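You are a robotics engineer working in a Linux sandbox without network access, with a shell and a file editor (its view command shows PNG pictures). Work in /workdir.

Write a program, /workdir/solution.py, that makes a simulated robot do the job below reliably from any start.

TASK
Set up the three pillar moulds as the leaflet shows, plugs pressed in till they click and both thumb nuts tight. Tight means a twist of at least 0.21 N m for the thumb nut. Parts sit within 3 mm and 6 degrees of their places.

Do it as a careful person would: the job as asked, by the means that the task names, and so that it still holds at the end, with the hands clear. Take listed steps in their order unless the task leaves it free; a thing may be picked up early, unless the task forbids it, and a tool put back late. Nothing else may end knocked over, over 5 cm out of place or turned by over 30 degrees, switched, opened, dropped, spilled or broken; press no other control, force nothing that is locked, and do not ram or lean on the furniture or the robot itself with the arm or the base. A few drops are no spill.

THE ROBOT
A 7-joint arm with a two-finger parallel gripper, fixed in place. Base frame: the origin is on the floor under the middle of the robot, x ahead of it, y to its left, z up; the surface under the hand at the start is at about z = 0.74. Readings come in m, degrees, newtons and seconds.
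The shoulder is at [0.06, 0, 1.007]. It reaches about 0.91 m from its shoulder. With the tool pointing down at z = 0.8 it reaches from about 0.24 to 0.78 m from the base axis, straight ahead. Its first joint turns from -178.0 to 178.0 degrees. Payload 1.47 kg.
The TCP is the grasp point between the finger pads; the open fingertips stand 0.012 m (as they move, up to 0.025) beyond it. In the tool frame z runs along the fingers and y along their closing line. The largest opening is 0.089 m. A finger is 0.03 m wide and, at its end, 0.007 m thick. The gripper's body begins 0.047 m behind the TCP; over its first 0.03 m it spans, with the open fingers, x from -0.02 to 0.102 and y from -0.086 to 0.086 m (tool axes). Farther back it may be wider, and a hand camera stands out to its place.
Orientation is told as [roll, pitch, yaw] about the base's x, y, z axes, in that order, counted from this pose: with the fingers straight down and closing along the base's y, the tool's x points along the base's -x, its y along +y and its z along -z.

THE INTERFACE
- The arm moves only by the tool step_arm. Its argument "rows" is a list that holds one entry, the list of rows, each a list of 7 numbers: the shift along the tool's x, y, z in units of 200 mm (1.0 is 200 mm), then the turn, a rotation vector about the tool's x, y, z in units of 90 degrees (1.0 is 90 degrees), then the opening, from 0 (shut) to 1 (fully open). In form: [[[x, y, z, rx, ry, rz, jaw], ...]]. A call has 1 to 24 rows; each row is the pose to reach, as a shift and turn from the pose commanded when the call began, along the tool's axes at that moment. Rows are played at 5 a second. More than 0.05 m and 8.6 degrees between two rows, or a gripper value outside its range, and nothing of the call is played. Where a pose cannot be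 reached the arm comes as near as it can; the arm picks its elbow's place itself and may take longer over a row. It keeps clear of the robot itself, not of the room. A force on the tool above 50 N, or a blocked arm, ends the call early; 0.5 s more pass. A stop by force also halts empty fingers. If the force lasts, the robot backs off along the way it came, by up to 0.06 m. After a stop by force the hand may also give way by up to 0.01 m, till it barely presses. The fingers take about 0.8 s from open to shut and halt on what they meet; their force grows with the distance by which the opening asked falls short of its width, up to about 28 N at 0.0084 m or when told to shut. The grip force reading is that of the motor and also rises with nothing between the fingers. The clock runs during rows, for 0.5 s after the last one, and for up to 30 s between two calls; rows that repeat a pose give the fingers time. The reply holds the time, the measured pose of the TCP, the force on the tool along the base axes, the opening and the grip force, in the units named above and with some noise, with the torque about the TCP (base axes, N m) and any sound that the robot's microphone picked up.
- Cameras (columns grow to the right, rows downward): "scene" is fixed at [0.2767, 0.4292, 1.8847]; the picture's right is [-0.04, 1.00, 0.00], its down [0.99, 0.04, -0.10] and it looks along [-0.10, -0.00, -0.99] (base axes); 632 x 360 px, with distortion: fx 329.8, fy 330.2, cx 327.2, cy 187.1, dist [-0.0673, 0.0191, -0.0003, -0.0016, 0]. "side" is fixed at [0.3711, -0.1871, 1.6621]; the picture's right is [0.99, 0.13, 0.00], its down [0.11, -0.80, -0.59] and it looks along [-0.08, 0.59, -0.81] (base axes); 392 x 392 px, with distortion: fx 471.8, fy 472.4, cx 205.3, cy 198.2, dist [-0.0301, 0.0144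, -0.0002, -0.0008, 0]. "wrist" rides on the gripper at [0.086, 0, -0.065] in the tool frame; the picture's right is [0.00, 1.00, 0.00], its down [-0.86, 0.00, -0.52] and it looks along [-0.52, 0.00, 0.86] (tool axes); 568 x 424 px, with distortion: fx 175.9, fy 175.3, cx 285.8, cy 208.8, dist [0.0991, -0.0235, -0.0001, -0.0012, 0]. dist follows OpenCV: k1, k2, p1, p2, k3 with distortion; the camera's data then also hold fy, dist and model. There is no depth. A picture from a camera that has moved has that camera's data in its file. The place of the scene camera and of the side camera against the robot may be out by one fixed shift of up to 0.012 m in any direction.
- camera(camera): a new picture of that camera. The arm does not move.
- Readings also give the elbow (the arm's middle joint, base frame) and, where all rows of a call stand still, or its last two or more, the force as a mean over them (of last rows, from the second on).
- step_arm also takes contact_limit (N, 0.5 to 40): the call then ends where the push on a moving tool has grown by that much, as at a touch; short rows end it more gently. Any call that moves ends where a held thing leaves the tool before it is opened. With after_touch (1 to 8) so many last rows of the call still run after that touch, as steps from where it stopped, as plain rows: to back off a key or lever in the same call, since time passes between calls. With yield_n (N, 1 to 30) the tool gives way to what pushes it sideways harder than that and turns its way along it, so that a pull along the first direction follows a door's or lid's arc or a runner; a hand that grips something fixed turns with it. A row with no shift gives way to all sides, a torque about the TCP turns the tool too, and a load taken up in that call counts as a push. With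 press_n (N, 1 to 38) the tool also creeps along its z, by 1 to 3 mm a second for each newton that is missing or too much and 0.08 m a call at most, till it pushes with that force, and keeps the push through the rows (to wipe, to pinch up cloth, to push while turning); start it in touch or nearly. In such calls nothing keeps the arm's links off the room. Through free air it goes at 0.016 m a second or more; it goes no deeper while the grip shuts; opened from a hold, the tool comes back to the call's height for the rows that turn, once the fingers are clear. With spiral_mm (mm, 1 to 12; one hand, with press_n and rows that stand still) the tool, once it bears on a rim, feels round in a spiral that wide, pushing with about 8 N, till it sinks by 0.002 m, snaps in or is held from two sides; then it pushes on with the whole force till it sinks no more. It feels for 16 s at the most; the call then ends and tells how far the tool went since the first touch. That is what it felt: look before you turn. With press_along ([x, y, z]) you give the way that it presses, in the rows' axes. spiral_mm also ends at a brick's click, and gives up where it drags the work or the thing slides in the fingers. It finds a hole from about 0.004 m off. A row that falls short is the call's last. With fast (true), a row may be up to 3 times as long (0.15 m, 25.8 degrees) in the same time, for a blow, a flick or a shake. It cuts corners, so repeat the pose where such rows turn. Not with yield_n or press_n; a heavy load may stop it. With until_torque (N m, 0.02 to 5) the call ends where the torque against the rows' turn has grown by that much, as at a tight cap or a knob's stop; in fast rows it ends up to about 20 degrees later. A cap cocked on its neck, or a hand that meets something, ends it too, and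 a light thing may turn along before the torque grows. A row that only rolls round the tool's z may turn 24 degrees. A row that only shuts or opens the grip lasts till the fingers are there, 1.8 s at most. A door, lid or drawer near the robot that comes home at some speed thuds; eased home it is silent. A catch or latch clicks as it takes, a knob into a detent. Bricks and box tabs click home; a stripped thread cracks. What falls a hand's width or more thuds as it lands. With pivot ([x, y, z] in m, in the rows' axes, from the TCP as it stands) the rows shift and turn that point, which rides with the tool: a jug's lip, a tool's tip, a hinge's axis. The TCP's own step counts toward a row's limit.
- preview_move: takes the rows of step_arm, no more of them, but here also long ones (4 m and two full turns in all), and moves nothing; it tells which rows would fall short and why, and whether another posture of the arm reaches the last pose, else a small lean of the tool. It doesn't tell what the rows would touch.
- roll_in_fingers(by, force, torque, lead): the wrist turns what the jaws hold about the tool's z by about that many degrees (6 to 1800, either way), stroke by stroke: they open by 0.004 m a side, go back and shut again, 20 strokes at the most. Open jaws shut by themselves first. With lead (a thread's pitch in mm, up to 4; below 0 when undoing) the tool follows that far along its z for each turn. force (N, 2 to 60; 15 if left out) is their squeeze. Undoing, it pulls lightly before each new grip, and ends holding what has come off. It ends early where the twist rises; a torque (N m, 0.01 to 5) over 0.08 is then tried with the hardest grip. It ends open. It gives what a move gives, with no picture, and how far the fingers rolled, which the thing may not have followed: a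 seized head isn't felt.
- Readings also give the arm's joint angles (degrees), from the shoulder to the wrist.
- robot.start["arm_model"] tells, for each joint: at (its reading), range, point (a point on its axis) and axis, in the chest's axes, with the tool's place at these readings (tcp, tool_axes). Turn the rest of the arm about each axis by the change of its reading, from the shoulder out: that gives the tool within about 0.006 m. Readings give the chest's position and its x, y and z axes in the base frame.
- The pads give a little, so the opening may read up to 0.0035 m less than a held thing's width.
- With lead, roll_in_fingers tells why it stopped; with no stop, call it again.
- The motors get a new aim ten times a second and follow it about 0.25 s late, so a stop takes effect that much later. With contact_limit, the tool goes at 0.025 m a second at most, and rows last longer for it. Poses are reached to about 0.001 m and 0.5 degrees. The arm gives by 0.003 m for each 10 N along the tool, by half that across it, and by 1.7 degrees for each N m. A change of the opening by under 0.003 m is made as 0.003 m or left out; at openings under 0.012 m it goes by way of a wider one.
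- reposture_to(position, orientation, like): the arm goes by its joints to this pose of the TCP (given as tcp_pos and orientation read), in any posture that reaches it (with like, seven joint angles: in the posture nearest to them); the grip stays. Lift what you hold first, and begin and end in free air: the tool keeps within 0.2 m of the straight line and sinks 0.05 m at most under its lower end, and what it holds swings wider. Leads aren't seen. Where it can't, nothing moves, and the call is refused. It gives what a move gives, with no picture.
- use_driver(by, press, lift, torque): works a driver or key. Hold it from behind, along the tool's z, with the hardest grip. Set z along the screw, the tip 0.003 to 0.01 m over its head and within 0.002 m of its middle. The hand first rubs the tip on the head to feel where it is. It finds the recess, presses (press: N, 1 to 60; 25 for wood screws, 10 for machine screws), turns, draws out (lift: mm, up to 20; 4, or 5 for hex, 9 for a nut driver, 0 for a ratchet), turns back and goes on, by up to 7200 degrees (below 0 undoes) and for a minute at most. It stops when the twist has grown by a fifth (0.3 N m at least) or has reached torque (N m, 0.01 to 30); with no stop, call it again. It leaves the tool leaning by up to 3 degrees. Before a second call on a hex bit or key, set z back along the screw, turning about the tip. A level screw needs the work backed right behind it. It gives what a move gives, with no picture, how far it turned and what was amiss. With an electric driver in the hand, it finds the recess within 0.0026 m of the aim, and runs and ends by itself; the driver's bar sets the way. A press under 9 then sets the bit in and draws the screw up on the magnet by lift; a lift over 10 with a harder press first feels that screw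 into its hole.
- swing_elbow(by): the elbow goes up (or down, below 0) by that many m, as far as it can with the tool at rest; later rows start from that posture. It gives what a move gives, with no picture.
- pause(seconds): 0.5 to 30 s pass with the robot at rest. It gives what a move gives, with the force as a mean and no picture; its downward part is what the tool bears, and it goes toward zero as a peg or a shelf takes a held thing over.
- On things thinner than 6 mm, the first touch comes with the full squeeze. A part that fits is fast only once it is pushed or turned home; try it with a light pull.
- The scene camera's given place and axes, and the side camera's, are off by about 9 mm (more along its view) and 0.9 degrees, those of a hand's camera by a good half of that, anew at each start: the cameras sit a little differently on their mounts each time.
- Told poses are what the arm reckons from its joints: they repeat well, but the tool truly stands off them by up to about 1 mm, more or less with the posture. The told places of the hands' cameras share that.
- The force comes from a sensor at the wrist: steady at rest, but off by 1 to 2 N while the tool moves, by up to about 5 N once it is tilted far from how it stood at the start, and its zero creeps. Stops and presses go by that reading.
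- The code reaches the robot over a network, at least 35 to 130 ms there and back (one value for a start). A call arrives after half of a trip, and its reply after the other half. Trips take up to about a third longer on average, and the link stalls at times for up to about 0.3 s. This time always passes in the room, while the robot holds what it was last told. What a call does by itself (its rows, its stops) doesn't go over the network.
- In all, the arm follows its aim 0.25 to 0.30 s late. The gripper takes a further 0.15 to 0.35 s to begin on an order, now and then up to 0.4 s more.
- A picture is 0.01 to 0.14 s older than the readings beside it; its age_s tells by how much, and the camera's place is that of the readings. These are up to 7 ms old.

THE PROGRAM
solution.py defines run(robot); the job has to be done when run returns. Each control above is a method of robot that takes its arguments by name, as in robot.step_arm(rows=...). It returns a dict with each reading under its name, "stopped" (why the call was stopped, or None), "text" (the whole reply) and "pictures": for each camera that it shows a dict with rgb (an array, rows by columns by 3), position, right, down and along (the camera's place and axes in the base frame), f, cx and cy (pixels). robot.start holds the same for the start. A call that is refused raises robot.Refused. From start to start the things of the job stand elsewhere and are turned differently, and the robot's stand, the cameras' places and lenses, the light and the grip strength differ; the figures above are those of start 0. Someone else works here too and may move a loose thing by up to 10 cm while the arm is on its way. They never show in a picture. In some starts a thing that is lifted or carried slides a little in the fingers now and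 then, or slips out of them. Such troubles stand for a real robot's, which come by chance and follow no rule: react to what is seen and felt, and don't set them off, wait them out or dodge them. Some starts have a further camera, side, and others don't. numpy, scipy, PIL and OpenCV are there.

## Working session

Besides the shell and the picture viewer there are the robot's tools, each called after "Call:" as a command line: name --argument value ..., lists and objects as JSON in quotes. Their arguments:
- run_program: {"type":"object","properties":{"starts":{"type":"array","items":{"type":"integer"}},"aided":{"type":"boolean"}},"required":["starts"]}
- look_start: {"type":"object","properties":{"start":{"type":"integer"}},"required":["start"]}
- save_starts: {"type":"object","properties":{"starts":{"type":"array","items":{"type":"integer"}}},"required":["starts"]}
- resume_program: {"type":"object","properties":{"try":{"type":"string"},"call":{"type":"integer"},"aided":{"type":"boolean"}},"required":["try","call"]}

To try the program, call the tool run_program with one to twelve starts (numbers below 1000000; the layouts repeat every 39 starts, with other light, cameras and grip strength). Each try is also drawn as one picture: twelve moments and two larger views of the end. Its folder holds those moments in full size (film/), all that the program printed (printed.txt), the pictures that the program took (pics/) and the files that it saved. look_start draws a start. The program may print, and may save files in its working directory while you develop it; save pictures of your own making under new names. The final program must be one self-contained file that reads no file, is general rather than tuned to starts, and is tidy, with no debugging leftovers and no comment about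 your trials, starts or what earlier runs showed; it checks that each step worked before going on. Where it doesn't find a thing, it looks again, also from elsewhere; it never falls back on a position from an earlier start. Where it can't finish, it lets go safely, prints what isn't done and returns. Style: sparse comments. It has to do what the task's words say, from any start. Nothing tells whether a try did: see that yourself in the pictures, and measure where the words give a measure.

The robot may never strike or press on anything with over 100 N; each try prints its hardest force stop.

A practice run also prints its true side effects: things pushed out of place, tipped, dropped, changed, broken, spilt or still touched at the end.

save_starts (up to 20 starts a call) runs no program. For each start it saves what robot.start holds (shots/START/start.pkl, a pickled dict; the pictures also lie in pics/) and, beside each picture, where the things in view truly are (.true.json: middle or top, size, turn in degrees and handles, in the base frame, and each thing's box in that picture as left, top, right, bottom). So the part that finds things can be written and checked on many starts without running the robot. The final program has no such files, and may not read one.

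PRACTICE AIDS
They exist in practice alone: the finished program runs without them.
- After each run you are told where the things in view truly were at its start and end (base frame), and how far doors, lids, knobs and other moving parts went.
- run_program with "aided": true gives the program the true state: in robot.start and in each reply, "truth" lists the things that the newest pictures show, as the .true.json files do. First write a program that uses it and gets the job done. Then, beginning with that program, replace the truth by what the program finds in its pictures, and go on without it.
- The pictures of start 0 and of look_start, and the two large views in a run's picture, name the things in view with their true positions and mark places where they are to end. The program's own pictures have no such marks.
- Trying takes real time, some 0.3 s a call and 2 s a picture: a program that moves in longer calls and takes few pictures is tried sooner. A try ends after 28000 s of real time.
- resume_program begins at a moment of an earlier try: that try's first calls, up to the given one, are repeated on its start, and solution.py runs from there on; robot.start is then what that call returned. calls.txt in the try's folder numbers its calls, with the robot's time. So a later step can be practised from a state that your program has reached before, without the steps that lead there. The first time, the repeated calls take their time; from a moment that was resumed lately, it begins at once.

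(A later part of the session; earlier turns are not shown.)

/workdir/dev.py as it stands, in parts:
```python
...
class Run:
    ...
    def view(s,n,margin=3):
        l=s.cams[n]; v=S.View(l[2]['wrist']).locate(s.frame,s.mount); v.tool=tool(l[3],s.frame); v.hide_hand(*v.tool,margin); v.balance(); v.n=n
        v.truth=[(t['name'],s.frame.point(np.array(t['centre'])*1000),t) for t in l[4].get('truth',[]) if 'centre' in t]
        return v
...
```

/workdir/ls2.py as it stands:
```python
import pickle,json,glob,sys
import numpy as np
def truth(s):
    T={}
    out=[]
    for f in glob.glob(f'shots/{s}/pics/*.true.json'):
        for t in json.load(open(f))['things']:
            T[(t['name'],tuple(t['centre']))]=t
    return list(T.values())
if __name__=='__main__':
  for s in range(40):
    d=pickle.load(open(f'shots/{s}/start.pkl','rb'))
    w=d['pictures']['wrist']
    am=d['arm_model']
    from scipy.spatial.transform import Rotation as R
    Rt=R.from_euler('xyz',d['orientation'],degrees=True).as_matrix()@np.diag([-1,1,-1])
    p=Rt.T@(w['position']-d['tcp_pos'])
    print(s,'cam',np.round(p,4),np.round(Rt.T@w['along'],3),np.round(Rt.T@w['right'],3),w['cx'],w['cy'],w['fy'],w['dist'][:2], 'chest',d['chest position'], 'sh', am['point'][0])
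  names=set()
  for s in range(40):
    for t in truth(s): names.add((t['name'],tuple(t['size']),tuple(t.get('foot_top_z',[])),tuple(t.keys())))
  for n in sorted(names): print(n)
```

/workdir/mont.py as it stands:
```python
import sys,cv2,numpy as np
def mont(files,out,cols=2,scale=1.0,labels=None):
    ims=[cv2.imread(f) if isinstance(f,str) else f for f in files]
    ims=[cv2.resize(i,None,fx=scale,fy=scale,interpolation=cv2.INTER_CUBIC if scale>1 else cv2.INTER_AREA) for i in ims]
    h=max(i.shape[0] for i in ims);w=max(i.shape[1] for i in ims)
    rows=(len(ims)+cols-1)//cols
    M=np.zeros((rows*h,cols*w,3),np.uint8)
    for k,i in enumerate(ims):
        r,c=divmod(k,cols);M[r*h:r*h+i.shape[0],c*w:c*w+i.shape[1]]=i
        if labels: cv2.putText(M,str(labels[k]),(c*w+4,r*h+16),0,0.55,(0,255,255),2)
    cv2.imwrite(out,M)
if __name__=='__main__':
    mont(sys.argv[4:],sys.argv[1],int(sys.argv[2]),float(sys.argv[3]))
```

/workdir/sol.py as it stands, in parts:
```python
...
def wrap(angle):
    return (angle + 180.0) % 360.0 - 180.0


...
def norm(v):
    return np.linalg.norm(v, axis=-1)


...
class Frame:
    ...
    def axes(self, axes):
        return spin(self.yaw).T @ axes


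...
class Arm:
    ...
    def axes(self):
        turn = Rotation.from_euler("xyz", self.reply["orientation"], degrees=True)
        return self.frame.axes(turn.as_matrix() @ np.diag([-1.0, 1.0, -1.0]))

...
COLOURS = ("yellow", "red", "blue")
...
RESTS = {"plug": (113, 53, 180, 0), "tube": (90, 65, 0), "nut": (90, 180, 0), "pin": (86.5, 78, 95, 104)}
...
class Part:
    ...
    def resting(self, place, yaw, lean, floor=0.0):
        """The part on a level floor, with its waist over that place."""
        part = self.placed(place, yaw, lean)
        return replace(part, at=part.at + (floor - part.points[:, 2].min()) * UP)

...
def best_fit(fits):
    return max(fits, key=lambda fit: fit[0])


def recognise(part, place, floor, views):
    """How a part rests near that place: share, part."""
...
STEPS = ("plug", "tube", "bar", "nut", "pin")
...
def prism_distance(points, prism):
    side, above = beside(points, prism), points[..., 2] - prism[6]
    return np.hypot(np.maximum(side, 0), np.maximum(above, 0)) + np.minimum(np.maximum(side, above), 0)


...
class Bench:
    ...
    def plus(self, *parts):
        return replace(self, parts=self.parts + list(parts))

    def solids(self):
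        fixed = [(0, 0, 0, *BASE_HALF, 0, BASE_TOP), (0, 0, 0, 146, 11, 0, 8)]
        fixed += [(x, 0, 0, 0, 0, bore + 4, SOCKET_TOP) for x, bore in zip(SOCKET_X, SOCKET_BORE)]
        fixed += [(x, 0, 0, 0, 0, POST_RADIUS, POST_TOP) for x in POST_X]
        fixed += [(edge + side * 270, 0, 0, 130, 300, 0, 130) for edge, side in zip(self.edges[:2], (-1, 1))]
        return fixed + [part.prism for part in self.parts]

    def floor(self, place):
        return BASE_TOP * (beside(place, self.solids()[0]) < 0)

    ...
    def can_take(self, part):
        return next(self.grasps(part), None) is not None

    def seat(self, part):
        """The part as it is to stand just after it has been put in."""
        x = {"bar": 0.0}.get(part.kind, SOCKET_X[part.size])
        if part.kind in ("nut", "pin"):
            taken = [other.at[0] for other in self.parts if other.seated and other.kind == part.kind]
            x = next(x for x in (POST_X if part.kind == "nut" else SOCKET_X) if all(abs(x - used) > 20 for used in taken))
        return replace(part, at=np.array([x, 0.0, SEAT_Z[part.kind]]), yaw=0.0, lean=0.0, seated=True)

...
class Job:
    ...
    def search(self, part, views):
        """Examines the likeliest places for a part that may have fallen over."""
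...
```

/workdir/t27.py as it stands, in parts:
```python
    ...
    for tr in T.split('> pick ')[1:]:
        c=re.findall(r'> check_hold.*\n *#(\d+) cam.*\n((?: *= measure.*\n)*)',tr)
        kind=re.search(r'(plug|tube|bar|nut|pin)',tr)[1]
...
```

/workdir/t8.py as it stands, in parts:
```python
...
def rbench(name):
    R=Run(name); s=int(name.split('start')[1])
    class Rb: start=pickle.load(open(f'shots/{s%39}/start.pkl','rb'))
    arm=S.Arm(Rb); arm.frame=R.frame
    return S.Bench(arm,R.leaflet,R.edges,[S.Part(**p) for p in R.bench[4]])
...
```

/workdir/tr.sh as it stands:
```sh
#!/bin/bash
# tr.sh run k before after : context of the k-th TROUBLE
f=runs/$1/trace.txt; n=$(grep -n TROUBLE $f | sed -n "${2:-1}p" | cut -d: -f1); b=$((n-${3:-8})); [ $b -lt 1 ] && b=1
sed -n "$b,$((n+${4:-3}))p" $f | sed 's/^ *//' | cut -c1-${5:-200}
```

```bash
cd /workdir; ./tr.sh 033_start223 1 25 70 210
```

```text
> sight nut[276.  133.4   0.   30. ]
#188 cam TRUE wick pin [232.1  40.6  66. ] rel [-84.1  59.8 118.8] tilt 1 yaw 157
= measure (1.00 nut[275.9 132.6   0.   30. ])
= spot (0.93 nut[276.  133.4   0.   30. ])
= measure (1.00 nut[275.9 132.6   0.   30. ])
> reach_down [275.9 132.6  65.1  30.    0. ] nut[275.9 132.6   0.   30. ]
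!#189 t456 step {'contact_limit': 5} p[276.7 132.8  65.6  30.1   0.2] w38.7 F[ 0.  -0.4  0.9] q[-22 -13  10  21]  
> sight nut[275.9 132.6   0.   30. ]
#190 cam TRUE thumb nut [276.1 132.6   7. ] rel [-0.8  0.1 58.6] tilt 0 yaw 11
= measure (0.97 nut[276.  133.2   0.   30. ])
= spot (0.82 nut[275.9 132.6   0.   30. ])
= measure (0.97 nut[276.  133.2   0.   30. ])
.#191 t457 step  p[275.7 132.6  53.   30.1   0. ] w38.7 F[-0.1 -0.2  0.7] q[-22 -13  10  21]  
> reach_down [276.  133.2  28.9  30.    0. ] nut[276.  133.2   0.   30. ]
!#192 t459 step {'contact_limit': 5} p[276.  133.6  29.1  29.6   0.1] w38.7 F[ 0.1 -0.3  0.9] q[-22 -12  11  21]  
.#193 t461 step  p[276.  133.7  29.3  29.6   0.1] w27.2 F[ 0.  -0.4  1. ] q[-22 -12  11  21]  
> check_hold ([0.9 0.5 0. ] [-0.5  0.9  0. ]) (0 -3 3)
#194 cam TRUE thumb nut [276.1 133.6   8. ] rel [ 0.   0.2 21.3] tilt 0 yaw 12
= measure (1.00 nut[275.2 133.8   0.   29.5   0.1])
= measure (1.00 nut[275.2 133.8   0.   29.5   0.1])
= measure (1.00 nut[275.2 133.8   0.   29.5   0.1])
> fit_nut nut*[112.    0.  128.  156.7]
> carry nut*[112.    0.  128.  156.7] 8
.#195 t469 step  p[163.6 -60.8  75.7 117.2  -0.2] w27.2 F[ 0.1 -0.1  0.2] q[-22 -12   0 -61]  
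!#196 t471 step  p[110.8 -42.2 180.1 156.7  -0.1] w0.0 F[ 0.2 -0.2  0.6] q[-16  -9  -3 -90] 7: the held thing left the tool 
TROUBLE stopped in row 7: the held thing left the tool; the commanded pose is now the measured one
> back_off
.#197 t472 step  p[110.9 -42.5 180.  156.7  -0.1] w12.0 F[ 0.1 -0.1  0.8] q[-16  -9  -3 -90]  
.#198 t473 step  p[111.2 -42.1 190.2 156.7  -0.1] w12.0 F[0.1 0.1 0.9] q[-16  -9  -3 -90]  
> straighten
.#199 t476 step  p[-10.7 -78.6 399.8  82.5   0.1] w12.0 F[0.2 0.  0.7] q[-26  12   6  -8]  
!#200 t477 repo  p[ -9.8 -77.9 399.6  82.5  -0. ] w12.0 F[ 0.2 -0.1  0.8] T-0.01 q[-11   2   1  -2]  
!#201 t478 repo  p[-10.3 -77.9 399.7  82.6   0. ] w12.0 F[0.1 0.  0.7] T0.00 q[-7  0  0  0]  
> sweep
.#202 t482 step  p[-409.4  -14.7  248.4  135.    19.5] w12.0 F[ 0.4 -0.3  1. ] q[15 29  5 -4]  
!#203 t483 swin {'by': 0.2} p[-408.8  -14.7  248.4  134.9   19.6] w12.0 F[ 0.3 -0.2  0.9] T0.01 q[15 29  5 -4]  {'out of reach, approached': 'row 1'}
#204 cam TRUE thumb nut [-111.9   -0.5  128. ] rel [-228.7  219.8   47.1] tilt 0 yaw 53
.#205 t485 step  p[-265.7  -17.4  255.3  121.2   14. ] w12.0 F[ 0.2 -0.1  0.8] q[11 18 10 -8]  
#206 cam TRUE thumb nut [-111.9   -0.5  128. ] rel [-93.8 141.2 106.8] tilt 0 yaw 53
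.#207 t487 step  p[-133.4  -21.5  260.   103.    10.6] w12.0 F[ 0.2 -0.2  0.7] q[ 2 10  6 -5]  
#208 cam TRUE thumb nut [-111.9   -0.5  128. ] rel [ -8.9  25.2 132.7] tilt 0 yaw 53
.#209 t489 step  p[ -8.8 -21.6 260.6  83.5  10.2] w12.0 F[ 0.3 -0.2  0.7] q[-9  2  2 -1]  
#210 cam TRUE wick bar [  0.1   0.6 112. ] rel [ -3.6   6.6 150.3] tilt 0 yaw 0
.#211 t491 step  p[120.8 -18.7 257.1  64.4  12.5] w12.0 F[0.5 0.1 0.8] q[-19  -5  -3   3]  
#212 cam TRUE wick bar [  0.1   0.6 112. ] rel [ -65.3 -117.7  133.7] tilt 0 yaw 0
.#213 t493 step  p[260.3 -15.3 251.6  49.3  17.4] w12.0 F[ 0.2 -0.2  0.5] q[-26 -14  -4   3]  
#214 cam TRUE wick pin [269.1  25.6  66. ] rel [-20.4 -20.  188.1] tilt 1 yaw 157
.#215 t495 step  p[410.7 -16.1 245.4  38.   24.3] w12.0 F[0.3 0.  0.7] q[-32 -21   4  -3]  
!#216 t496 swin {'by': 0.2} p[409.5 -16.3 245.   38.   24.3] w12.0 F[0.3 0.1 0.7] T-0.02 q[-32 -21   4  -2]  {'out of reach, approached': 'row 1'}
#217 cam TRUE wick pin [306.1   9.6  66. ] rel [-133.3  -84.7  135.9] tilt 1 yaw 157
> take_stock [7]
= spot (0.92 pin[231.4  39.7   8.    0. ])
= measure (0.96 pin[231.4  40.    8.    0. ])
= spot (0.86 pin[305.7   9.    8.    0. ])
= measure (0.93 pin[306.    9.1   8.    0. ])
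= spot (0.82 pin[269.5  24.3   8.    0. ])
= measure (0.96 pin[268.3  24.5   8.    0. ])
= spot (0.53 nut[100.  -44.1   0.    0. ])
> search nut[0. 0. 0. 0.] [7]
= spot_tipped [ 98.9 -44.1  13.6]
> examine nut[0. 0. 0. 0.] [ 98.9 -44.1  13.6]
> look_round [ 98.9 -44.1  25.2]
.#218 t501 step  p[ 99.5 -45.6 176.7 -75.1 -10.3] w38.7 F[0.2 0.  0.7] q[-21  -6   6 134]  
!#219 t506 step {'contact_limit': 5} p[ 99.3 -44.4  77.9 -75.   -9.8] w38.7 F[ 0.2 -0.1  1. ] q[-18  -8  13 128]  
#220 cam TRUE thumb nut [100.1 -47.4  14. ] rel [13.9  0.  62.4] tilt 148 yaw -78
.#221 t512 step  p[ 99.7 -46.  175.1  66.1   5.8] w38.7 F[0.4 0.1 0.7] q[ -1 -23 -12   8]  
.#222 t514 step  p[ 98.8 -45.2 177.1 104.7   9.9] w38.7 F[0.3 0.  0.6] q[  7 -34 -12 -32]  
!#223 t515 swin {'by': 0.2} p[ 98.7 -45.3 176.9 104.7   9.8] w38.7 F[0.1 0.  0.6] T0.00 q[ -1 -26  -6 -36]  {'out of reach, approached': 'row 1'}
!#224 t520 step {'contact_limit': 5} p[ 99.5 -45.   77.3 105.1   9.8] w38.7 F[ 0.4 -0.3  0.8] q[  5 -32   4 -46]  
#225 cam TRUE thumb nut [100.1 -47.4  14. ] rel [-13.2  -0.   62. ] tilt 148 yaw -78
.#226 t524 step  p[100.6 -44.1 177.   15.  -10. ] w38.7 F[ 0.4 -0.1  0.8] q[-14 -14   5  44]  
!#227 t525 step {'contact_limit': 5} p[ 99.4 -44.3 177.3  14.9 -10. ] w38.7 F[ 0.3 -0.2  0.9] q[-14 -13   5  45]  
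#228 cam TRUE wide mould tube [62.1  0.6 65. ] rel [ -4.6 -53.2 114.8] tilt 0 yaw 77
= spot_tipped [101.9 -47.1  13.6]
= recognise (0.51 nut[ 99.6 -45.1   0.    0. ])
> back_off
.#229 t536 step  p[ 99.4 -44.4 190.6  14.9 -10. ] w38.7 F[ 0.5 -0.3  0.6] q[-14 -13   5  45]  
> straighten
.#230 t539 step  p[ -9.8 -77.8 399.8  82.5   0. ] w38.7 F[ 0.3 -0.1  0.6] q[ 1 -6 -3  4]  
!#231 t540 repo  p[-10.6 -78.1 400.1  82.4   0. ] w38.7 F[ 0.3 -0.1  0.5] T0.00 q[-11   2   1  -1]  
!#232 t541 repo  p[-10.4 -78.1 400.3  82.4   0. ] w38.7 F[ 0.3 -0.1  0.5] T0.00 q[-8  0  0  0]  
> sweep
.#233 t545 step  p[-409.9  -15.6  249.8  134.9   19.7] w38.7 F[ 0.4 -0.4  0.7] q[15 30  6 -4]  
!#234 t546 swin {'by': 0.2} p[-409.8  -15.6  249.7  135.    19.7] w38.7 F[ 0.3 -0.4  0.6] T0.02 q[15 30  6 -4]  {'out of reach, approached': 'row 1'}
#235 cam TRUE thumb nut [-111.9   -0.5  128. ] rel [-229.3  221.2   47.6] tilt 0 yaw 53
.#236 t548 step  p[-265.1  -17.   254.8  121.2   14.1] w38.7 F[ 0.  -0.3  0.4] q[10 19 10 -8]  
#237 cam TRUE thumb nut [-111.9   -0.5  128. ] rel [-94.2 139.6 107.1] tilt 0 yaw 53
.#238 t550 step  p[-133.   -21.4  259.1  103.2   10.6] w38.7 F[ 0.2 -0.1  0.4] q[ 1 10  7 -6]  
#239 cam TRUE thumb nut [-111.9   -0.5  128. ] rel [ -8.8  26.2 131.5] tilt 0 yaw 53
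.#240 t552 step  p[ -9.  -21.9 260.2  83.4  10.1] w38.7 F[ 0.3 -0.2  0.6] q[-10   3   2  -1]  
#241 cam TRUE wick bar [  0.1   0.6 112. ] rel [ -3.    5.7 150. ] tilt 0 yaw 0
.#242 t555 step  p[120.9 -17.9 257.2  64.5  12.3] w38.7 F[ 0.4 -0.3  0.6] q[-20  -5  -3   2]  
#243 cam TRUE wick bar [  0.1   0.6 112. ] rel [ -65.6 -116.5  134.7] tilt 0 yaw 0
.#244 t557 step  p[260.2 -14.9 252.9  49.5  17.9] w38.7 F[ 0.3 -0.2  0.9] q[-27 -13  -4   3]  
#245 cam TRUE wick pin [269.1  25.6  66. ] rel [-22.6 -19.9 189.1] tilt 1 yaw 157
.#246 t559 step  p[409.6 -17.  244.2  37.7  24.2] w38.7 F[ 0.3 -0.3  0.6] q[-32 -20   3  -2]  
```

View /workdir/runs/033_start223/film.png

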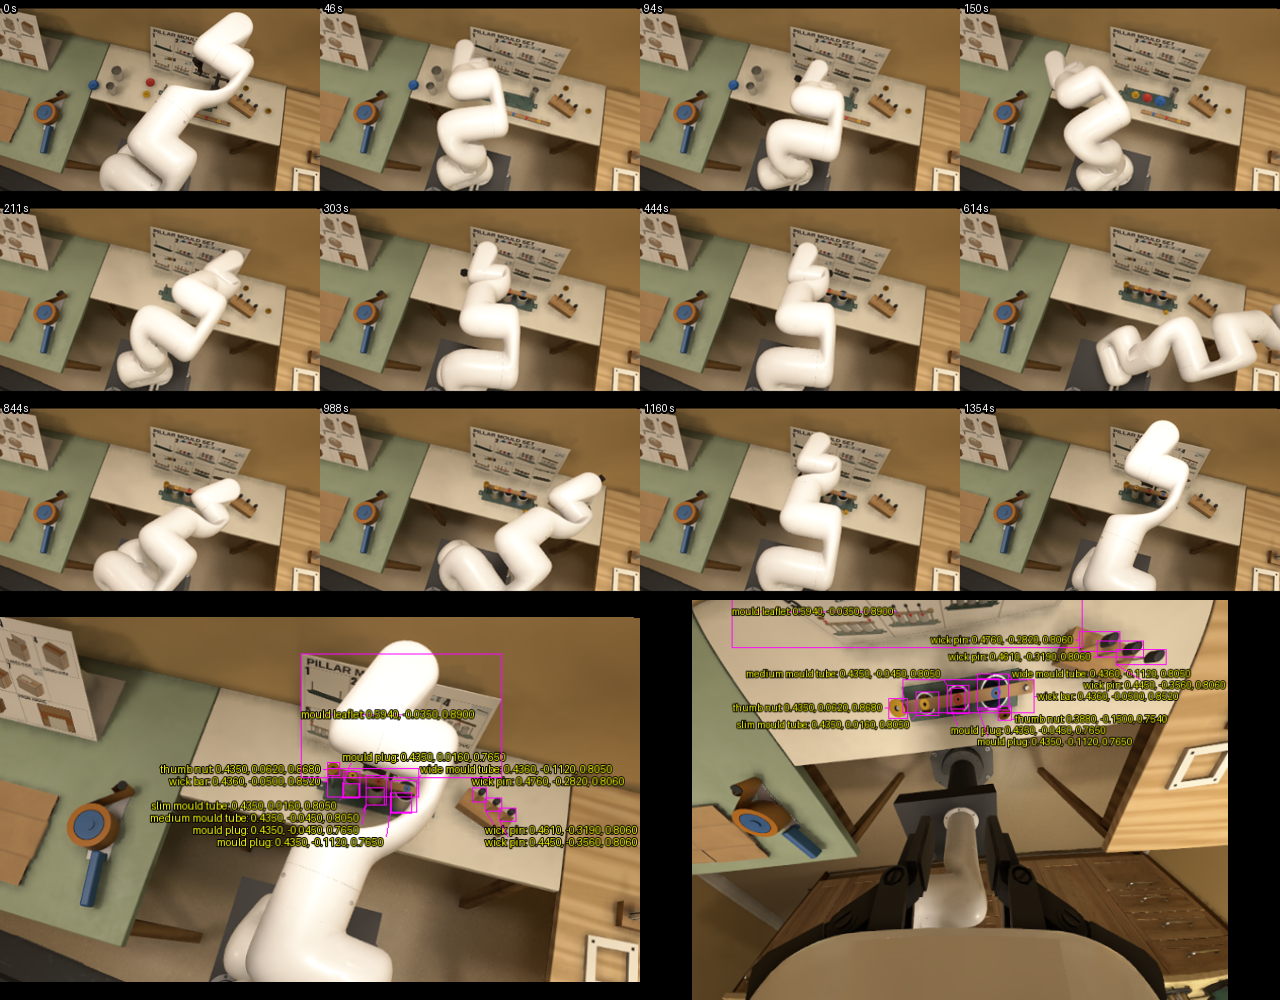

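```bash
cd /workdir; cat t8.py | head -60; cat dev.py | head -80; cat ed.py
```

```text
from dev import *
def rbench(name):
    R=Run(name); s=int(name.split('start')[1])
    class Rb: start=pickle.load(open(f'shots/{s%39}/start.pkl','rb'))
    arm=S.Arm(Rb); arm.frame=R.frame
    return S.Bench(arm,R.leaflet,R.edges,[S.Part(**p) for p in R.bench[4]])
def plan(b,sc=1.0):
    im=np.full((int(420*sc),int(1060*sc),3),255,np.uint8); px=lambda p:np.int32(np.stack([(p[...,0]+530)*sc,(260-p[...,1])*sc],-1))
    l,r,f,k=b.edges; cv2.polylines(im,[px(np.array([[l,f],[r,f],[r,k],[l,k]]))],True,(150,150,150))
    g=S.plane_grid(np.arange(-530,530,1/sc),260-np.arange(0,420,1/sc),0)[:im.shape[0],:im.shape[1]]
    for p in b.solids()[:7]+b.solids()[9:]: im[S.beside(g,p)<0]=(200,200-int(p[6]),200-int(p[6]))
    cv2.polylines(im,[px(b.leaflet.face([-210,210],[0,300]).reshape(-1,3)[[0,1,3,2]])],True,(0,0,255))
    for p in b.loose(): cv2.putText(im,p.kind[:2]+str(p.size),tuple(px(p.at)),0,.4,(0,0,0))
    return im
if __name__=='__main__':
    ims=[]
    for s,kind in ((4,'bar'),(17,'nut'),(29,'nut'),(35,'plug')):
        b=rbench(f'018_start{s}'); ims.append(plan(b,.6)); print(s,'shoulder',b.arm.shoulder)
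        for p in b.loose(kind):
            print(' ',p,p.at,p.yaw,'dist',S.norm((p.at-b.arm.shoulder)[:2]).round(),[(round(g.yaw),g.tilt,g.along,round(g.cost)) for g in b.grasps(p,S.TILTS)])
    cv2.imwrite('o.png',np.vstack([np.hstack(ims[:2]),np.hstack(ims[2:])]))
import pickle,glob,os,sys,time,re
import numpy as np, cv2
from mont import mont
np.set_printoptions(precision=2,suppress=True,linewidth=170)
def build():
    src=''.join(open(f).read() for f in sorted(glob.glob('/workdir/src/[a-w]_*.py')))
    open('/workdir/sol.py','w').write(src)
build()
import sol as S
from ls2 import truth
def survey(s):
    f=sorted(glob.glob(f'runs/*_start{s}/log.pkl'))[0]
    o,y,L=pickle.load(open(f,'rb'))
    return S.Frame(o,y),L
def draw(v,P,sc=2,col=(0,255,255),im=None,px=False):
    if im is None: im=cv2.resize(v.lens['rgb'][...,::-1],None,fx=sc,fy=sc,interpolation=cv2.INTER_CUBIC)
    for u in (P if px else v.project(P)).reshape(-1,2):
        if abs(u).max()<2000: cv2.circle(im,(int((u[0]+.5)*sc),int((u[1]+.5)*sc)),1,col,-1)
    return im
def tool(r,frame):
    a=S.Arm.__new__(S.Arm); a.reply=r; a.frame=frame
    return a.tcp,a.axes,a.width
def load(s):
    fr,L=survey(s)
    L=[l for l in L if l[0] in('base','survey')]
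    V=[S.View(c) for t_,k,c,r in L]
    a,b=S.spot_base(V[0])[1],S.spot_base(V[4])[1]
    fr=S.Frame((a.origin+b.origin)/2,(a.yaw+b.yaw)/2)
    for v,l in zip(V,L): v.locate(fr).hide_hand(*tool(l[3],fr),12)
    f,m,sh=S.calibrate(V,fr)
    for v,l in zip(V,L): v.free[:]=1; v.locate(f,m).hide_hand(*tool(l[3],f))
    return f,m,sh,V,L
def true_parts(s,f):
    out={}
    for t in truth(s%39):
        n=t['name']; p=f.point(np.array(t['centre'])*1000); y=S.wrap(t['yaw']-f.yaw)
        if 'plug' in n: k='plug%d'%int(np.argmin(abs(np.array([38,46,54])-1000*max(t['size'][:2]))))
        elif 'tube' in n: k='tube%d'%['slim','medium','wide'].index(n.split()[0])
        elif n in('thumb nut','wick pin','wick bar','pin block'): k=n.split()[1]
        elif n=='mould leaflet': k='leaflet'
        else: continue
        out.setdefault(k,[]).append((p,y))
    return out
import functools
def cached(s):
    fn=f'cache/{s}.pkl'
    if not os.path.exists(fn):
        f,m,sh,V,L=load(s); os.makedirs('cache',exist_ok=True); pickle.dump((f.origin,f.yaw,m),open(fn,'wb'))
    o,y,m=pickle.load(open(fn,'rb')); f=S.Frame(o,y)
    L=[l for l in survey(s)[1] if l[0] in('base','survey')]
    V=[S.View(l[2]).locate(f,m) for l in L]
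    for v,l in zip(V,L): v.hide_hand(*tool(l[3],f)); v.balance()
    return f,m,V,L
COL=[(0,200,255),(0,0,255),(255,80,0),(0,90,160),(0,160,0),(255,0,255),(0,0,0),(160,160,0),(120,120,255),(255,180,120),(120,120,120),(0,255,0),(128,0,128)]
def scatter(D,fx,xr,yr,size=800):
    im=np.full((size,size,3),255,np.uint8)
    px=lambda x,y:(int((x-xr[0])/(xr[1]-xr[0])*size),int(size-(y-yr[0])/(yr[1]-yr[0])*size))
    for r,ax in ((xr,0),(yr,1)):
        st=10**np.floor(np.log10((r[1]-r[0])/3))
        for g in np.arange(np.ceil(r[0]/st)*st,r[1],st):
            a,b=(px(g,yr[0]),px(g,yr[1])) if ax==0 else (px(xr[0],g),px(xr[1],g))
            cv2.line(im,a,b,(220,220,220)); cv2.putText(im,'%.2g'%(g if abs(g)>1e-9 else 0),(a[0]+2,a[1]-3),0,.4,(0,0,0))
    for i,(k,a) in enumerate(D.items()):
        for x,y in zip(*fx(a)): cv2.circle(im,px(x,y),1,COL[i%13],-1)
        cv2.putText(im,k,(size-80,20+16*i),0,.55,COL[i%13],2)
    return im
class Run:
    def __init__(s,name):
        s.log,s.bench=pickle.load(open(f'runs/{name}/log.pkl','rb'))
        s.cams={l[0]:l for l in s.log if l[1]=='cam'}
        o,y,s.mount=list(s.cams.values())[-1][5]; s.frame=S.Frame(o,y)
        if s.bench: s.leaflet=S.Leaflet(s.bench[0],s.bench[1]); s.edges=s.bench[2]
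    def view(s,n,margin=3):
        l=s.cams[n]; v=S.View(l[2]['wrist']).locate(s.frame,s.mount); v.tool=tool(l[3],s.frame); v.hide_hand(*v.tool,margin); v.balance(); v.n=n
        v.truth=[(t['name'],s.frame.point(np.array(t['centre'])*1000),t) for t in l[4].get('truth',[]) if 'centre' in t]
        return v
def crop(v,at,outlines=(),half=45,sc=5,reach=None):
    c=v.project(np.array(at,float)); x0,y0=int(c[0]-half),int(c[1]-half)
    M=np.array([[sc,0,-sc*(x0-.5)-.5],[0,sc,-sc*(y0-.5)-.5]]); im=cv2.warpAffine(v.lens['rgb'][...,::-1].copy(),M,(2*half*sc,2*half*sc),flags=cv2.INTER_CUBIC)
    for k,o in enumerate(outlines):
def edit(fn, *pairs):
    s = open(fn).read()
    for a, b in pairs:
        assert s.count(a) == 1, (fn, s.count(a), a)
        s = s.replace(a, b)
    open(fn, 'w').write(s)
```

```bash
cd /workdir; ./tr.sh 033_start225 1 6 3 170; echo; ./tr.sh 033_start225 2 12 3 170; echo; ./tr.sh 033_start228 1 8 3 170; python3 t16.py 033 2>&1 | tail -20
```

```text
= measure (1.00 red plug[-250.9   -0.5   18.9  120.2   -0.2])
= measure (0.76 red plug[-250.9   -0.5   19.2  120.2   -0.2])
= measure (0.07 red plug[-252.    -1.1   19.   120.1   -0.2])
= measure (0.05 red plug[-252.3   -1.3   11.2  120.1   -0.2])
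= measure (0.06 red plug[-252.3   -1.3   -1.3  120.1   -0.2])
!#91 t140 step {'contact_limit': 5} p[-250.    -1.    51.1  119.6    9.8] w0.0 F[-0.4  0.4  0.8] q[70  6 -6  6] 3: the held thing left the tool 
TROUBLE stopped in row 3: the held thing left the tool; the commanded pose is now the measured one
> back_off
.#92 t141 step  p[-249.9   -1.    50.9  119.6    9.8] w12.0 F[-0.1  0.3 -0.5] q[70  6 -6  6]  
.#93 t143 step  p[-249.5   -1.5  190.5  119.6    9.8] w12.0 F[-0.3  0.5 -0.2] q[68  9 -4  4]  

.#347 t963 step  p[-66.3  -0.  188.3   0.1  -0.6] w27.2 F[ 0.3  0.8 -0.6] q[ 35  24  -4 105]  
> confirm pin*[-66.   0.  21.   0.]
#348 cam TRUE thumb nut [-112.2   -0.1  127. ] rel [-45.2   0.1  61.8] tilt 0 yaw -26
= measure (0.64 pin*[-66.    1.1  23.9   0. ])
> transfer M(pin[300.4 -63.9   8.    0. ] y0 turn0 slant0 c2 -> pin*[-5.  0. 21.  0.])
> pick M(pin[300.4 -63.9   8.    0. ] y0 turn0 slant0 c2 -> pin*[-5.  0. 21.  0.])
.#349 t966 step  p[301.3 -63.5 274.5  -0.    0.1] w27.2 F[ 0.3  0.9 -0.4] q[10  4  0 59]  
> sight pin[300.4 -63.9   8.    0. ]
#350 cam TRUE wick pin [181.2 -53.3  66. ] rel [-120.5  -10.1  208.3] tilt 2 yaw -147
= measure (0.00 pin[300.4 -63.9   8.    0. ])
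= spot (0.00 pin[304.4 -65.9   8.    0. ])
= measure (0.00 pin[304.4 -65.9   8.    0. ])
TROUBLE the pin is not where it was
> back_off
.#351 t968 step  p[301.  -63.4 274.5  -0.    0.1] w27.2 F[ 0.3  0.8 -0.4] q[11  4  0 59]  
> straighten

= measure (1.00 yellow plug[-117.8   60.1    0.   -95. ])
> reach_down [-117.8   60.1   74.2  -95.     0. ] yellow plug[-117.8   60.1    0.   -95. ]
!#71 t140 step {'contact_limit': 5} p[-117.7   59.5   74.3  265.1    0. ] w40.5 F[-0.2  0.2  0.2] q[  54   28  -20 -130]  
> sight yellow plug[-117.8   60.1    0.   -95. ]
#72 cam TRUE mould plug [-173.5   63.6   12. ] rel [ 0.7 56.1 62.2] tilt 0 yaw -175
= measure (0.00 yellow plug[-117.8   60.1    0.   -95. ])
= spot (0.00 yellow plug[-117.8   58.1    0.   -95. ])
= measure (0.00 yellow plug[-117.8   58.1    0.   -95. ])
TROUBLE the yellow plug is not where it was
> back_off
.#73 t141 step  p[-118.2   59.1  190.3  265.1   -0.1] w40.5 F[ 0.2  0.3 -0.2] q[  52   32  -16 -133]  
> straighten
033_start223 196 nut [111. -42. 180. 157.  -0.] -> [('[-11.  -5.  14.]', 148)]
033_start225 91 plug [-250.   -1.   51.  120.   10.] -> [('[14.  3. 12.]', 0)]
```

```bash
cd /workdir; cat > t28.py <<'E'
from t8 import *
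from dataclasses import replace
b0=rbench(sys.argv[1]); 
def bench_for(kind):
    order=S.STEPS.index(kind)
    b=replace(b0,parts=[])
    for k,s in S.KIT:
        if S.STEPS.index(k)<order or (k==kind and k in('plug','tube') and s!=1):
            p=b.seat(S.Part(k,s,np.zeros(3)))
            if k=='nut': p.at[2]=119
            b.parts.append(p)
    return b
def rest(b,kind,place,yaw,lean):
    p=S.Part(kind,1 if kind in('plug','tube') else 0,np.zeros(3)).resting(np.array([*place,0.]),yaw,lean,b.floor(np.array(place)))
    return p
for kind in sys.argv[2:]:
    b=bench_for(kind)
    for lean in S.RESTS[kind][:1 if kind=='pin' else 4]:
        if kind=='tube' and lean==65: continue
        for yaw in ([0] if lean%180==0 else [0,45,90,-90]):
            rows=[]
            for y in (-65,-58,-51,-44,-22,22,44,51,58,65):
                r=''
                for x in (-150,-100,-35,30,100,150):
                    p=rest(b,kind,(x,y),yaw,lean)
                    pts=p.points
                    if min(S.prism_distance(pts,q).min() for q in b.solids())<-0.5 : r+=' '; continue
                    r+='o' if b.plus(p).can_take(p) else 'X'
                rows.append(r)
            print('%-5s %4d %4d'%(kind,lean,yaw),'|'.join(rows),flush=True)
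E
timeout 560 python3 t28.py 033_start223 nut plug
```

```text
nut     90    0 ooXooo|oooooo|oooooo|o    o|      |      |o    o|oXXXoo|oXXXoo|oXXXXo
nut     90   45 oooooo|oooooo|oXoooo|o    o|X    o|o    X|X    o|XXXXXo|XXXXXo|oXXXXo
nut     90   90 ooXXoo|oXXXXo|oXXXXo|o    o|oXX Xo|oXX Xo|oXXXXo|oXXXXo|oXXXXo|oXXXXo
nut     90  -90 ooXXoo|oXXXXo|oXXXXo|oXXXXo|oXX Xo|oXX Xo|o    o|oXXXXo|oXXXXo|oXXXXo
nut    180    0 oooooo|oXXXoo|oXXXXo|o    o|      |      |o    o|oXXXXo|oXXXXo|oXXXXo
nut      0    0 oooooo|oooooo|oXXXoo|o    o|      |      |o    o|oXXXXo|oXXXXo|oXXXXo
plug   113    0 oooooo|oooXXo|o    o|o    o|ooo  o|ooo  o|o    o|X    X|XXXXXX|XXXXXX
plug   113   45 oooooo|ooooXX|ooXoXo|o    o|oX   X|X o Xo|o    o|o    o|XooXoo|oooXXo
plug   113   90 oooooo|oooooo|oooooo|o    o|XXX  X|XX   o|oXXXXo|oXXXoo|oXXXoo|oXXXoo
plug   113  -90 oooooo|oooooo|oooooo|oooXXo|XX   X|XXX  o|o    o|oXXXoo|oXXXoo|oXXXoo
plug    53    0 oXXXXo|oXXXXo|o    o|o    o|oo   o|oo   o|o    o|X    X|XXXXXX|XXXXXX
plug    53   45 oooooo|oooXXX|oXXXXX|o    X|oX    |X    o|X    o|X    o|XXXXXo|oXXXXo
plug    53   90 oooooo|oooooo|oooooo|oooXXo|XXX  X|      |X    o|XXXXoo|oXXXoo|oXXXoo
plug    53  -90 oooooo|oooooo|oooooo|o    o|      |XXX  X|XXXXXo|XXXXoo|oXXXoo|oXXXoo
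plug   180    0 oooooo|oooooo|o    o|o    o|      |      |o    o|o    o|ooXooo|ooooXo
plug     0    0 oooooo|oooooo|o    o|o    o|      |      |o    o|o    o|oooooo|oooooo
```

```bash
cd /workdir; cat t16.py; for n in 022 023 024 025 026 027 028 029 030 031 032 033; do python3 t16.py $n 2>/dev/null; done | cut -c1-150
```

```text
from dev import *
import sys
for f in sorted(glob.glob('runs/%s_start*/trace.txt'%sys.argv[1])):
    L=open(f).read().split('\n')
    if not any('left the tool' in l for l in L): continue
    try: R=Run(f.split('/')[1])
    except Exception as e: continue
    for i,l in enumerate(L):
        m=re.search(r'!#(\d+) t(\d+).* p\[(.*?)\].*left the tool',l)
        if not m: continue
        n=int(m[1]); p=np.array(m[3].split(),float)
        tr=[x for x in L[:i] if '> transfer' in x or '> pick' in x][-1]
        kind=re.search(r'(plug|tube|bar|nut|pin)',tr)[1]
        def things(ns):
            d=[]
            for k in ns:
                for t in R.cams[k][4].get('truth',[]):
                    if t['name'].split()[-1]==kind and 'centre' in t:
                        c=R.frame.point(np.array(t['centre'])*1000)
                        if all(S.norm(c-e[0])>6 for e in d): d.append((c,t['tilt']))
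            return d
        before=things([k for k in R.cams if k<n]); after=things([k for k in R.cams if k>n][:8])
        new=[a for a in after if all(S.norm(a[0]-b[0])>6 or abs(a[1]-b[1])>10 for b in before)]
        print(f[5:-10],n,kind,p.round(0),'->',[(str((c-[*p[:2],0]).round(0)),t) for c,t in new])
022_start11 164 bar [ -0. -38. 168. 180.   0.] -> [('[  9. -22.   7.]', 180)]
022_start15 189 nut [427. -60.  47.  59.   0.] -> [('[60.  3.  7.]', 0)]
022_start19 91 tube [-75.  -9. 126. 138.  -0.] -> [('[-46. -50.  40.]', 0)]
022_start21 164 bar [305. -75. 102.   4.   0.] -> [('[  31. -343. -733.]', 0)]
022_start23 171 bar [159. -60. 102.   8.   0.] -> []
022_start6 269 pin [354.  43. 179.  50.   0.] -> []
023_start20 37 plug [-310.   20.   90.  123.    0.] -> [('[11. 17. 12.]', 0), ('[125. -10.  12.]', 0), ('[ 15. -65.  12.]', 0)]
023_start20 204 nut [423. -12.  48.  83.   0.] -> [('[  9. -29.   7.]', 0)]
026_start20 58 plug [ -6.  -1.  72. 150.   0.] -> [('[-0.  1. 26.]', 0)]
026_start26 261 pin [221. -60. 144.  66.   0.] -> [('[-108.   -4.    5.]', 87)]
026_start33 91 tube [ 64. -54. 123. 110.   0.] -> []
026_start33 286 pin [120. -60. 145.  96.  -0.] -> [('[ -21. -265. -689.]', 87)]
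026_start36 183 bar [206. -68.  50.   4.   0.] -> [('[60. -2.  7.]', 0)]
026_start36 230 nut [430. -53.  47.  50.   0.] -> [('[-4. 44.  7.]', 0)]
026_start36 308 nut [192. -27.  77. 114.  -0.] -> [('[10. -5.  7.]', 0)]
027_start102 53 plug [-58. -53. 106.  57.  -0.] -> []
027_start107 175 bar [155. -63. 105. 180.  -0.] -> [('[75. -2.  7.]', 0)]
027_start107 219 nut [318. -46.  85.  70.   0.] -> [('[58. -3.  7.]', 0)]
027_start107 263 nut [-90. -59. 129. 207.  -0.] -> [('[-2. -3.  7.]', 0)]
027_start113 219 nut [316.  83.  76.  12. -25.] -> [('[-17.  27.   7.]', 0)]
027_start113 335 pin [129. -33. 179.  64.   0.] -> [('[-125.  -43.    5.]', 87)]
027_start80 146 tube [ -4.  -0. 132. 150.  10.] -> [('[-403.  -65.   22.]', 90), ('[-598.  -63.   22.]', 90)]
027_start81 206 nut [217. -62.  87. 122.   0.] -> [('[41. -2.  7.]', 0)]
027_start82 310 nut [254. 119. 120. 185.   5.] -> []
027_start95 151 tube [-138.  -61.  111.  118.    0.] -> [('[-10.   3.  40.]', 0)]
027_start95 290 pin [405. -22.  45. 105.  56.] -> [('[-18.  84.   5.]', 86)]
027_start95 350 nut [182. -60.  87. 101.   0.] -> [('[19.  1.  7.]', 0)]
031_start113 179 tube [-78. -67. 109. 133.   0.] -> [('[-70.   3.  40.]', 0)]
031_start113 361 pin [263.  16. 186.  10.  -0.] -> []
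031_start123 149 plug [-66.   0.  64. 170.   0.] -> [('[ 0. -0. 26.]', 0)]
031_start123 223 tube [-168.  -60.  105.  165.   -0.] -> [('[-77.  10.  40.]', 0)]
031_start79 39 plug [-329.  -65.   59.  125.    0.] -> [('[-58.  15.  12.]', 0)]
032_start207 72 plug [ 49.  45.  81. -72.  -0.] -> []
032_start207 194 nut [278. -52.  80.  86.   0.] -> [('[51.  1.  7.]', 0)]
032_start208 60 plug [62.  0. 66. 20. -0.] -> [('[ 1. -1. 26.]', 0)]
032_start208 182 tube [-62. -54. 128. 160.  15.] -> [('[-57. -13.  40.]', 0)]
032_start213 223 nut [325. -52.  80.  90.   0.] -> [('[40.  0.  7.]', 0)]
032_start214 93 tube [-351.  -64.   75.  135.    0.] -> [('[-41.  30.  40.]', 0)]
033_start223 196 nut [111. -42. 180. 157.  -0.] -> [('[-11.  -5.  14.]', 148)]
033_start225 91 plug [-250.   -1.   51.  120.   10.] -> [('[14.  3. 12.]', 0)]
```

```bash
cd /workdir; cat > t29.py <<'E'
from dev import *
import ast
rests=ast.literal_eval(sys.argv[1]) if len(sys.argv)>1 else {}
S.RESTS.update(rests)
for f in sorted(glob.glob('runs/0[23]*_start*/trace.txt')):
    L=open(f).read().split('\n'); R=None
    for i,l in enumerate(L):
        m=re.search(r'> examine (\w+ )?(plug|nut)',l)
        if not m: continue
        ns=[];pl=None;rec=None
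        for k in L[i+1:i+40]:
            c=re.search(r'#(\d+) cam',k)
            if c: ns.append(int(c[1]))
            c=re.search(r'= spot_tipped \[(.*)\]',k)
            if c: pl=np.array(c[1].split(),float)
            if '= recognise' in k: rec=k.strip(); break
        if pl is None or not ns: continue
        try: R=R or Run(f.split('/')[1]); V=[R.view(n) for n in ns]
        except Exception as e: continue
        kind=m[2]; size=S.COLOURS.index(m[1].strip()) if m[1] else 0
        tr=[(S.norm((c-pl)[:2]),c,t) for v in V for n,c,t in v.truth if n.endswith(kind)]
        if not tr: continue
        d,c,t=min(tr,key=lambda a:a[0])
        if d>30: continue
        part=S.Part(kind,size,np.zeros(3)); fl=S.BASE_TOP*(abs(pl[0])<130 and abs(pl[1])<35)
        sh,seen=S.recognise(part,pl,fl,V)
        if S.norm((seen.waist-pl)[:2])>5: sh,seen=S.best_fit([(sh,seen),S.recognise(part,seen.waist,fl,V)])
        mid=seen.at+seen.height/2*seen.axes[:,2]
        err=abs(abs(S.wrap(seen.lean))-t['tilt'])
        print('%-14s %-11s true %4d seen %4d share %.2f off %.1f %s'%(f[5:-10],part,t['tilt'],seen.lean,sh,S.norm(mid-c),'<<<' if err>10 or S.norm(mid-c)>3 else ''),flush=True)
E
(timeout 570 python3 t29.py '{}' > o1.txt &) ; sleep 2; timeout 570 python3 t29.py '{"nut":(90,180,0,150,30),"plug":(113,53,180,0,155,25)}' > o2.txt; sleep 3; wc -l o1.txt o2.txt; paste <(cut -c1-75 o1.txt) <(cut -c38-80 o2.txt) | awk '/<<</ || NR%4==0'
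```

```text
  43 o1.txt
  43 o2.txt
  86 total
024_start32    nut         true    0 seen    0 share 0.88 off 1.1 	seen    0 share 0.88 off 1.1 
026_start36    nut         true    0 seen    0 share 1.07 off 0.8 	seen    0 share 1.07 off 0.8 
027_start107   nut         true    0 seen    0 share 1.06 off 1.4 	seen    0 share 1.06 off 1.4 
027_start82    nut         true    0 seen    0 share 1.02 off 1.4 	seen    0 share 1.02 off 1.4 
031_start167   nut         true    0 seen    0 share 1.08 off 0.7 	seen    0 share 1.08 off 0.7 
032_start208   blue plug   true    0 seen    0 share 1.03 off 2.0 	seen    0 share 1.03 off 2.0 
033_start223   nut         true  148 seen    0 share 0.52 off 6.8 <<<	seen  150 share 0.64 off 1.1 
033_start223   nut         true  148 seen    0 share 0.47 off 6.7 <<<	seen  150 share 0.62 off 1.1 
033_start223   nut         true    0 seen    0 share 0.35 off 110.5 <<<	seen    0 share 0.35 off 110.5 <<<
033_start223   nut         true  148 seen    0 share 0.53 off 6.9 <<<	seen  150 share 0.61 off 1.1 
033_start223   nut         true  148 seen    0 share 0.46 off 6.9 <<<	seen  150 share 0.59 off 1.0 
033_start223   nut         true    0 seen    0 share 0.36 off 110.3 <<<	seen    0 share 0.35 off 110.3 <<<
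033_start223   nut         true  148 seen    0 share 0.48 off 7.1 <<<	seen  150 share 0.65 off 1.3 
033_start223   nut         true  148 seen    0 share 0.50 off 6.9 <<<	seen  150 share 0.64 off 1.0 
033_start223   nut         true  148 seen    0 share 0.51 off 7.4 <<<	seen  150 share 0.62 off 1.3 
033_start223   nut         true  148 seen    0 share 0.47 off 6.7 <<<	seen  150 share 0.61 off 1.3 
033_start223   nut         true  148 seen    0 share 0.49 off 6.9 <<<	seen  150 share 0.60 off 1.4 
033_start223   nut         true  148 seen    0 share 0.49 off 6.8 <<<	seen  150 share 0.64 off 1.4 
033_start223   nut         true  148 seen    0 share 0.47 off 6.8 <<<	seen  150 share 0.63 off 1.4 
033_start223   nut         true  148 seen    0 share 0.47 off 6.7 <<<	seen  150 share 0.63 off 1.3 
033_start223   nut         true    0 seen    0 share 0.24 off 112.4 <<<	seen    0 share 0.24 off 112.4 <<<
```

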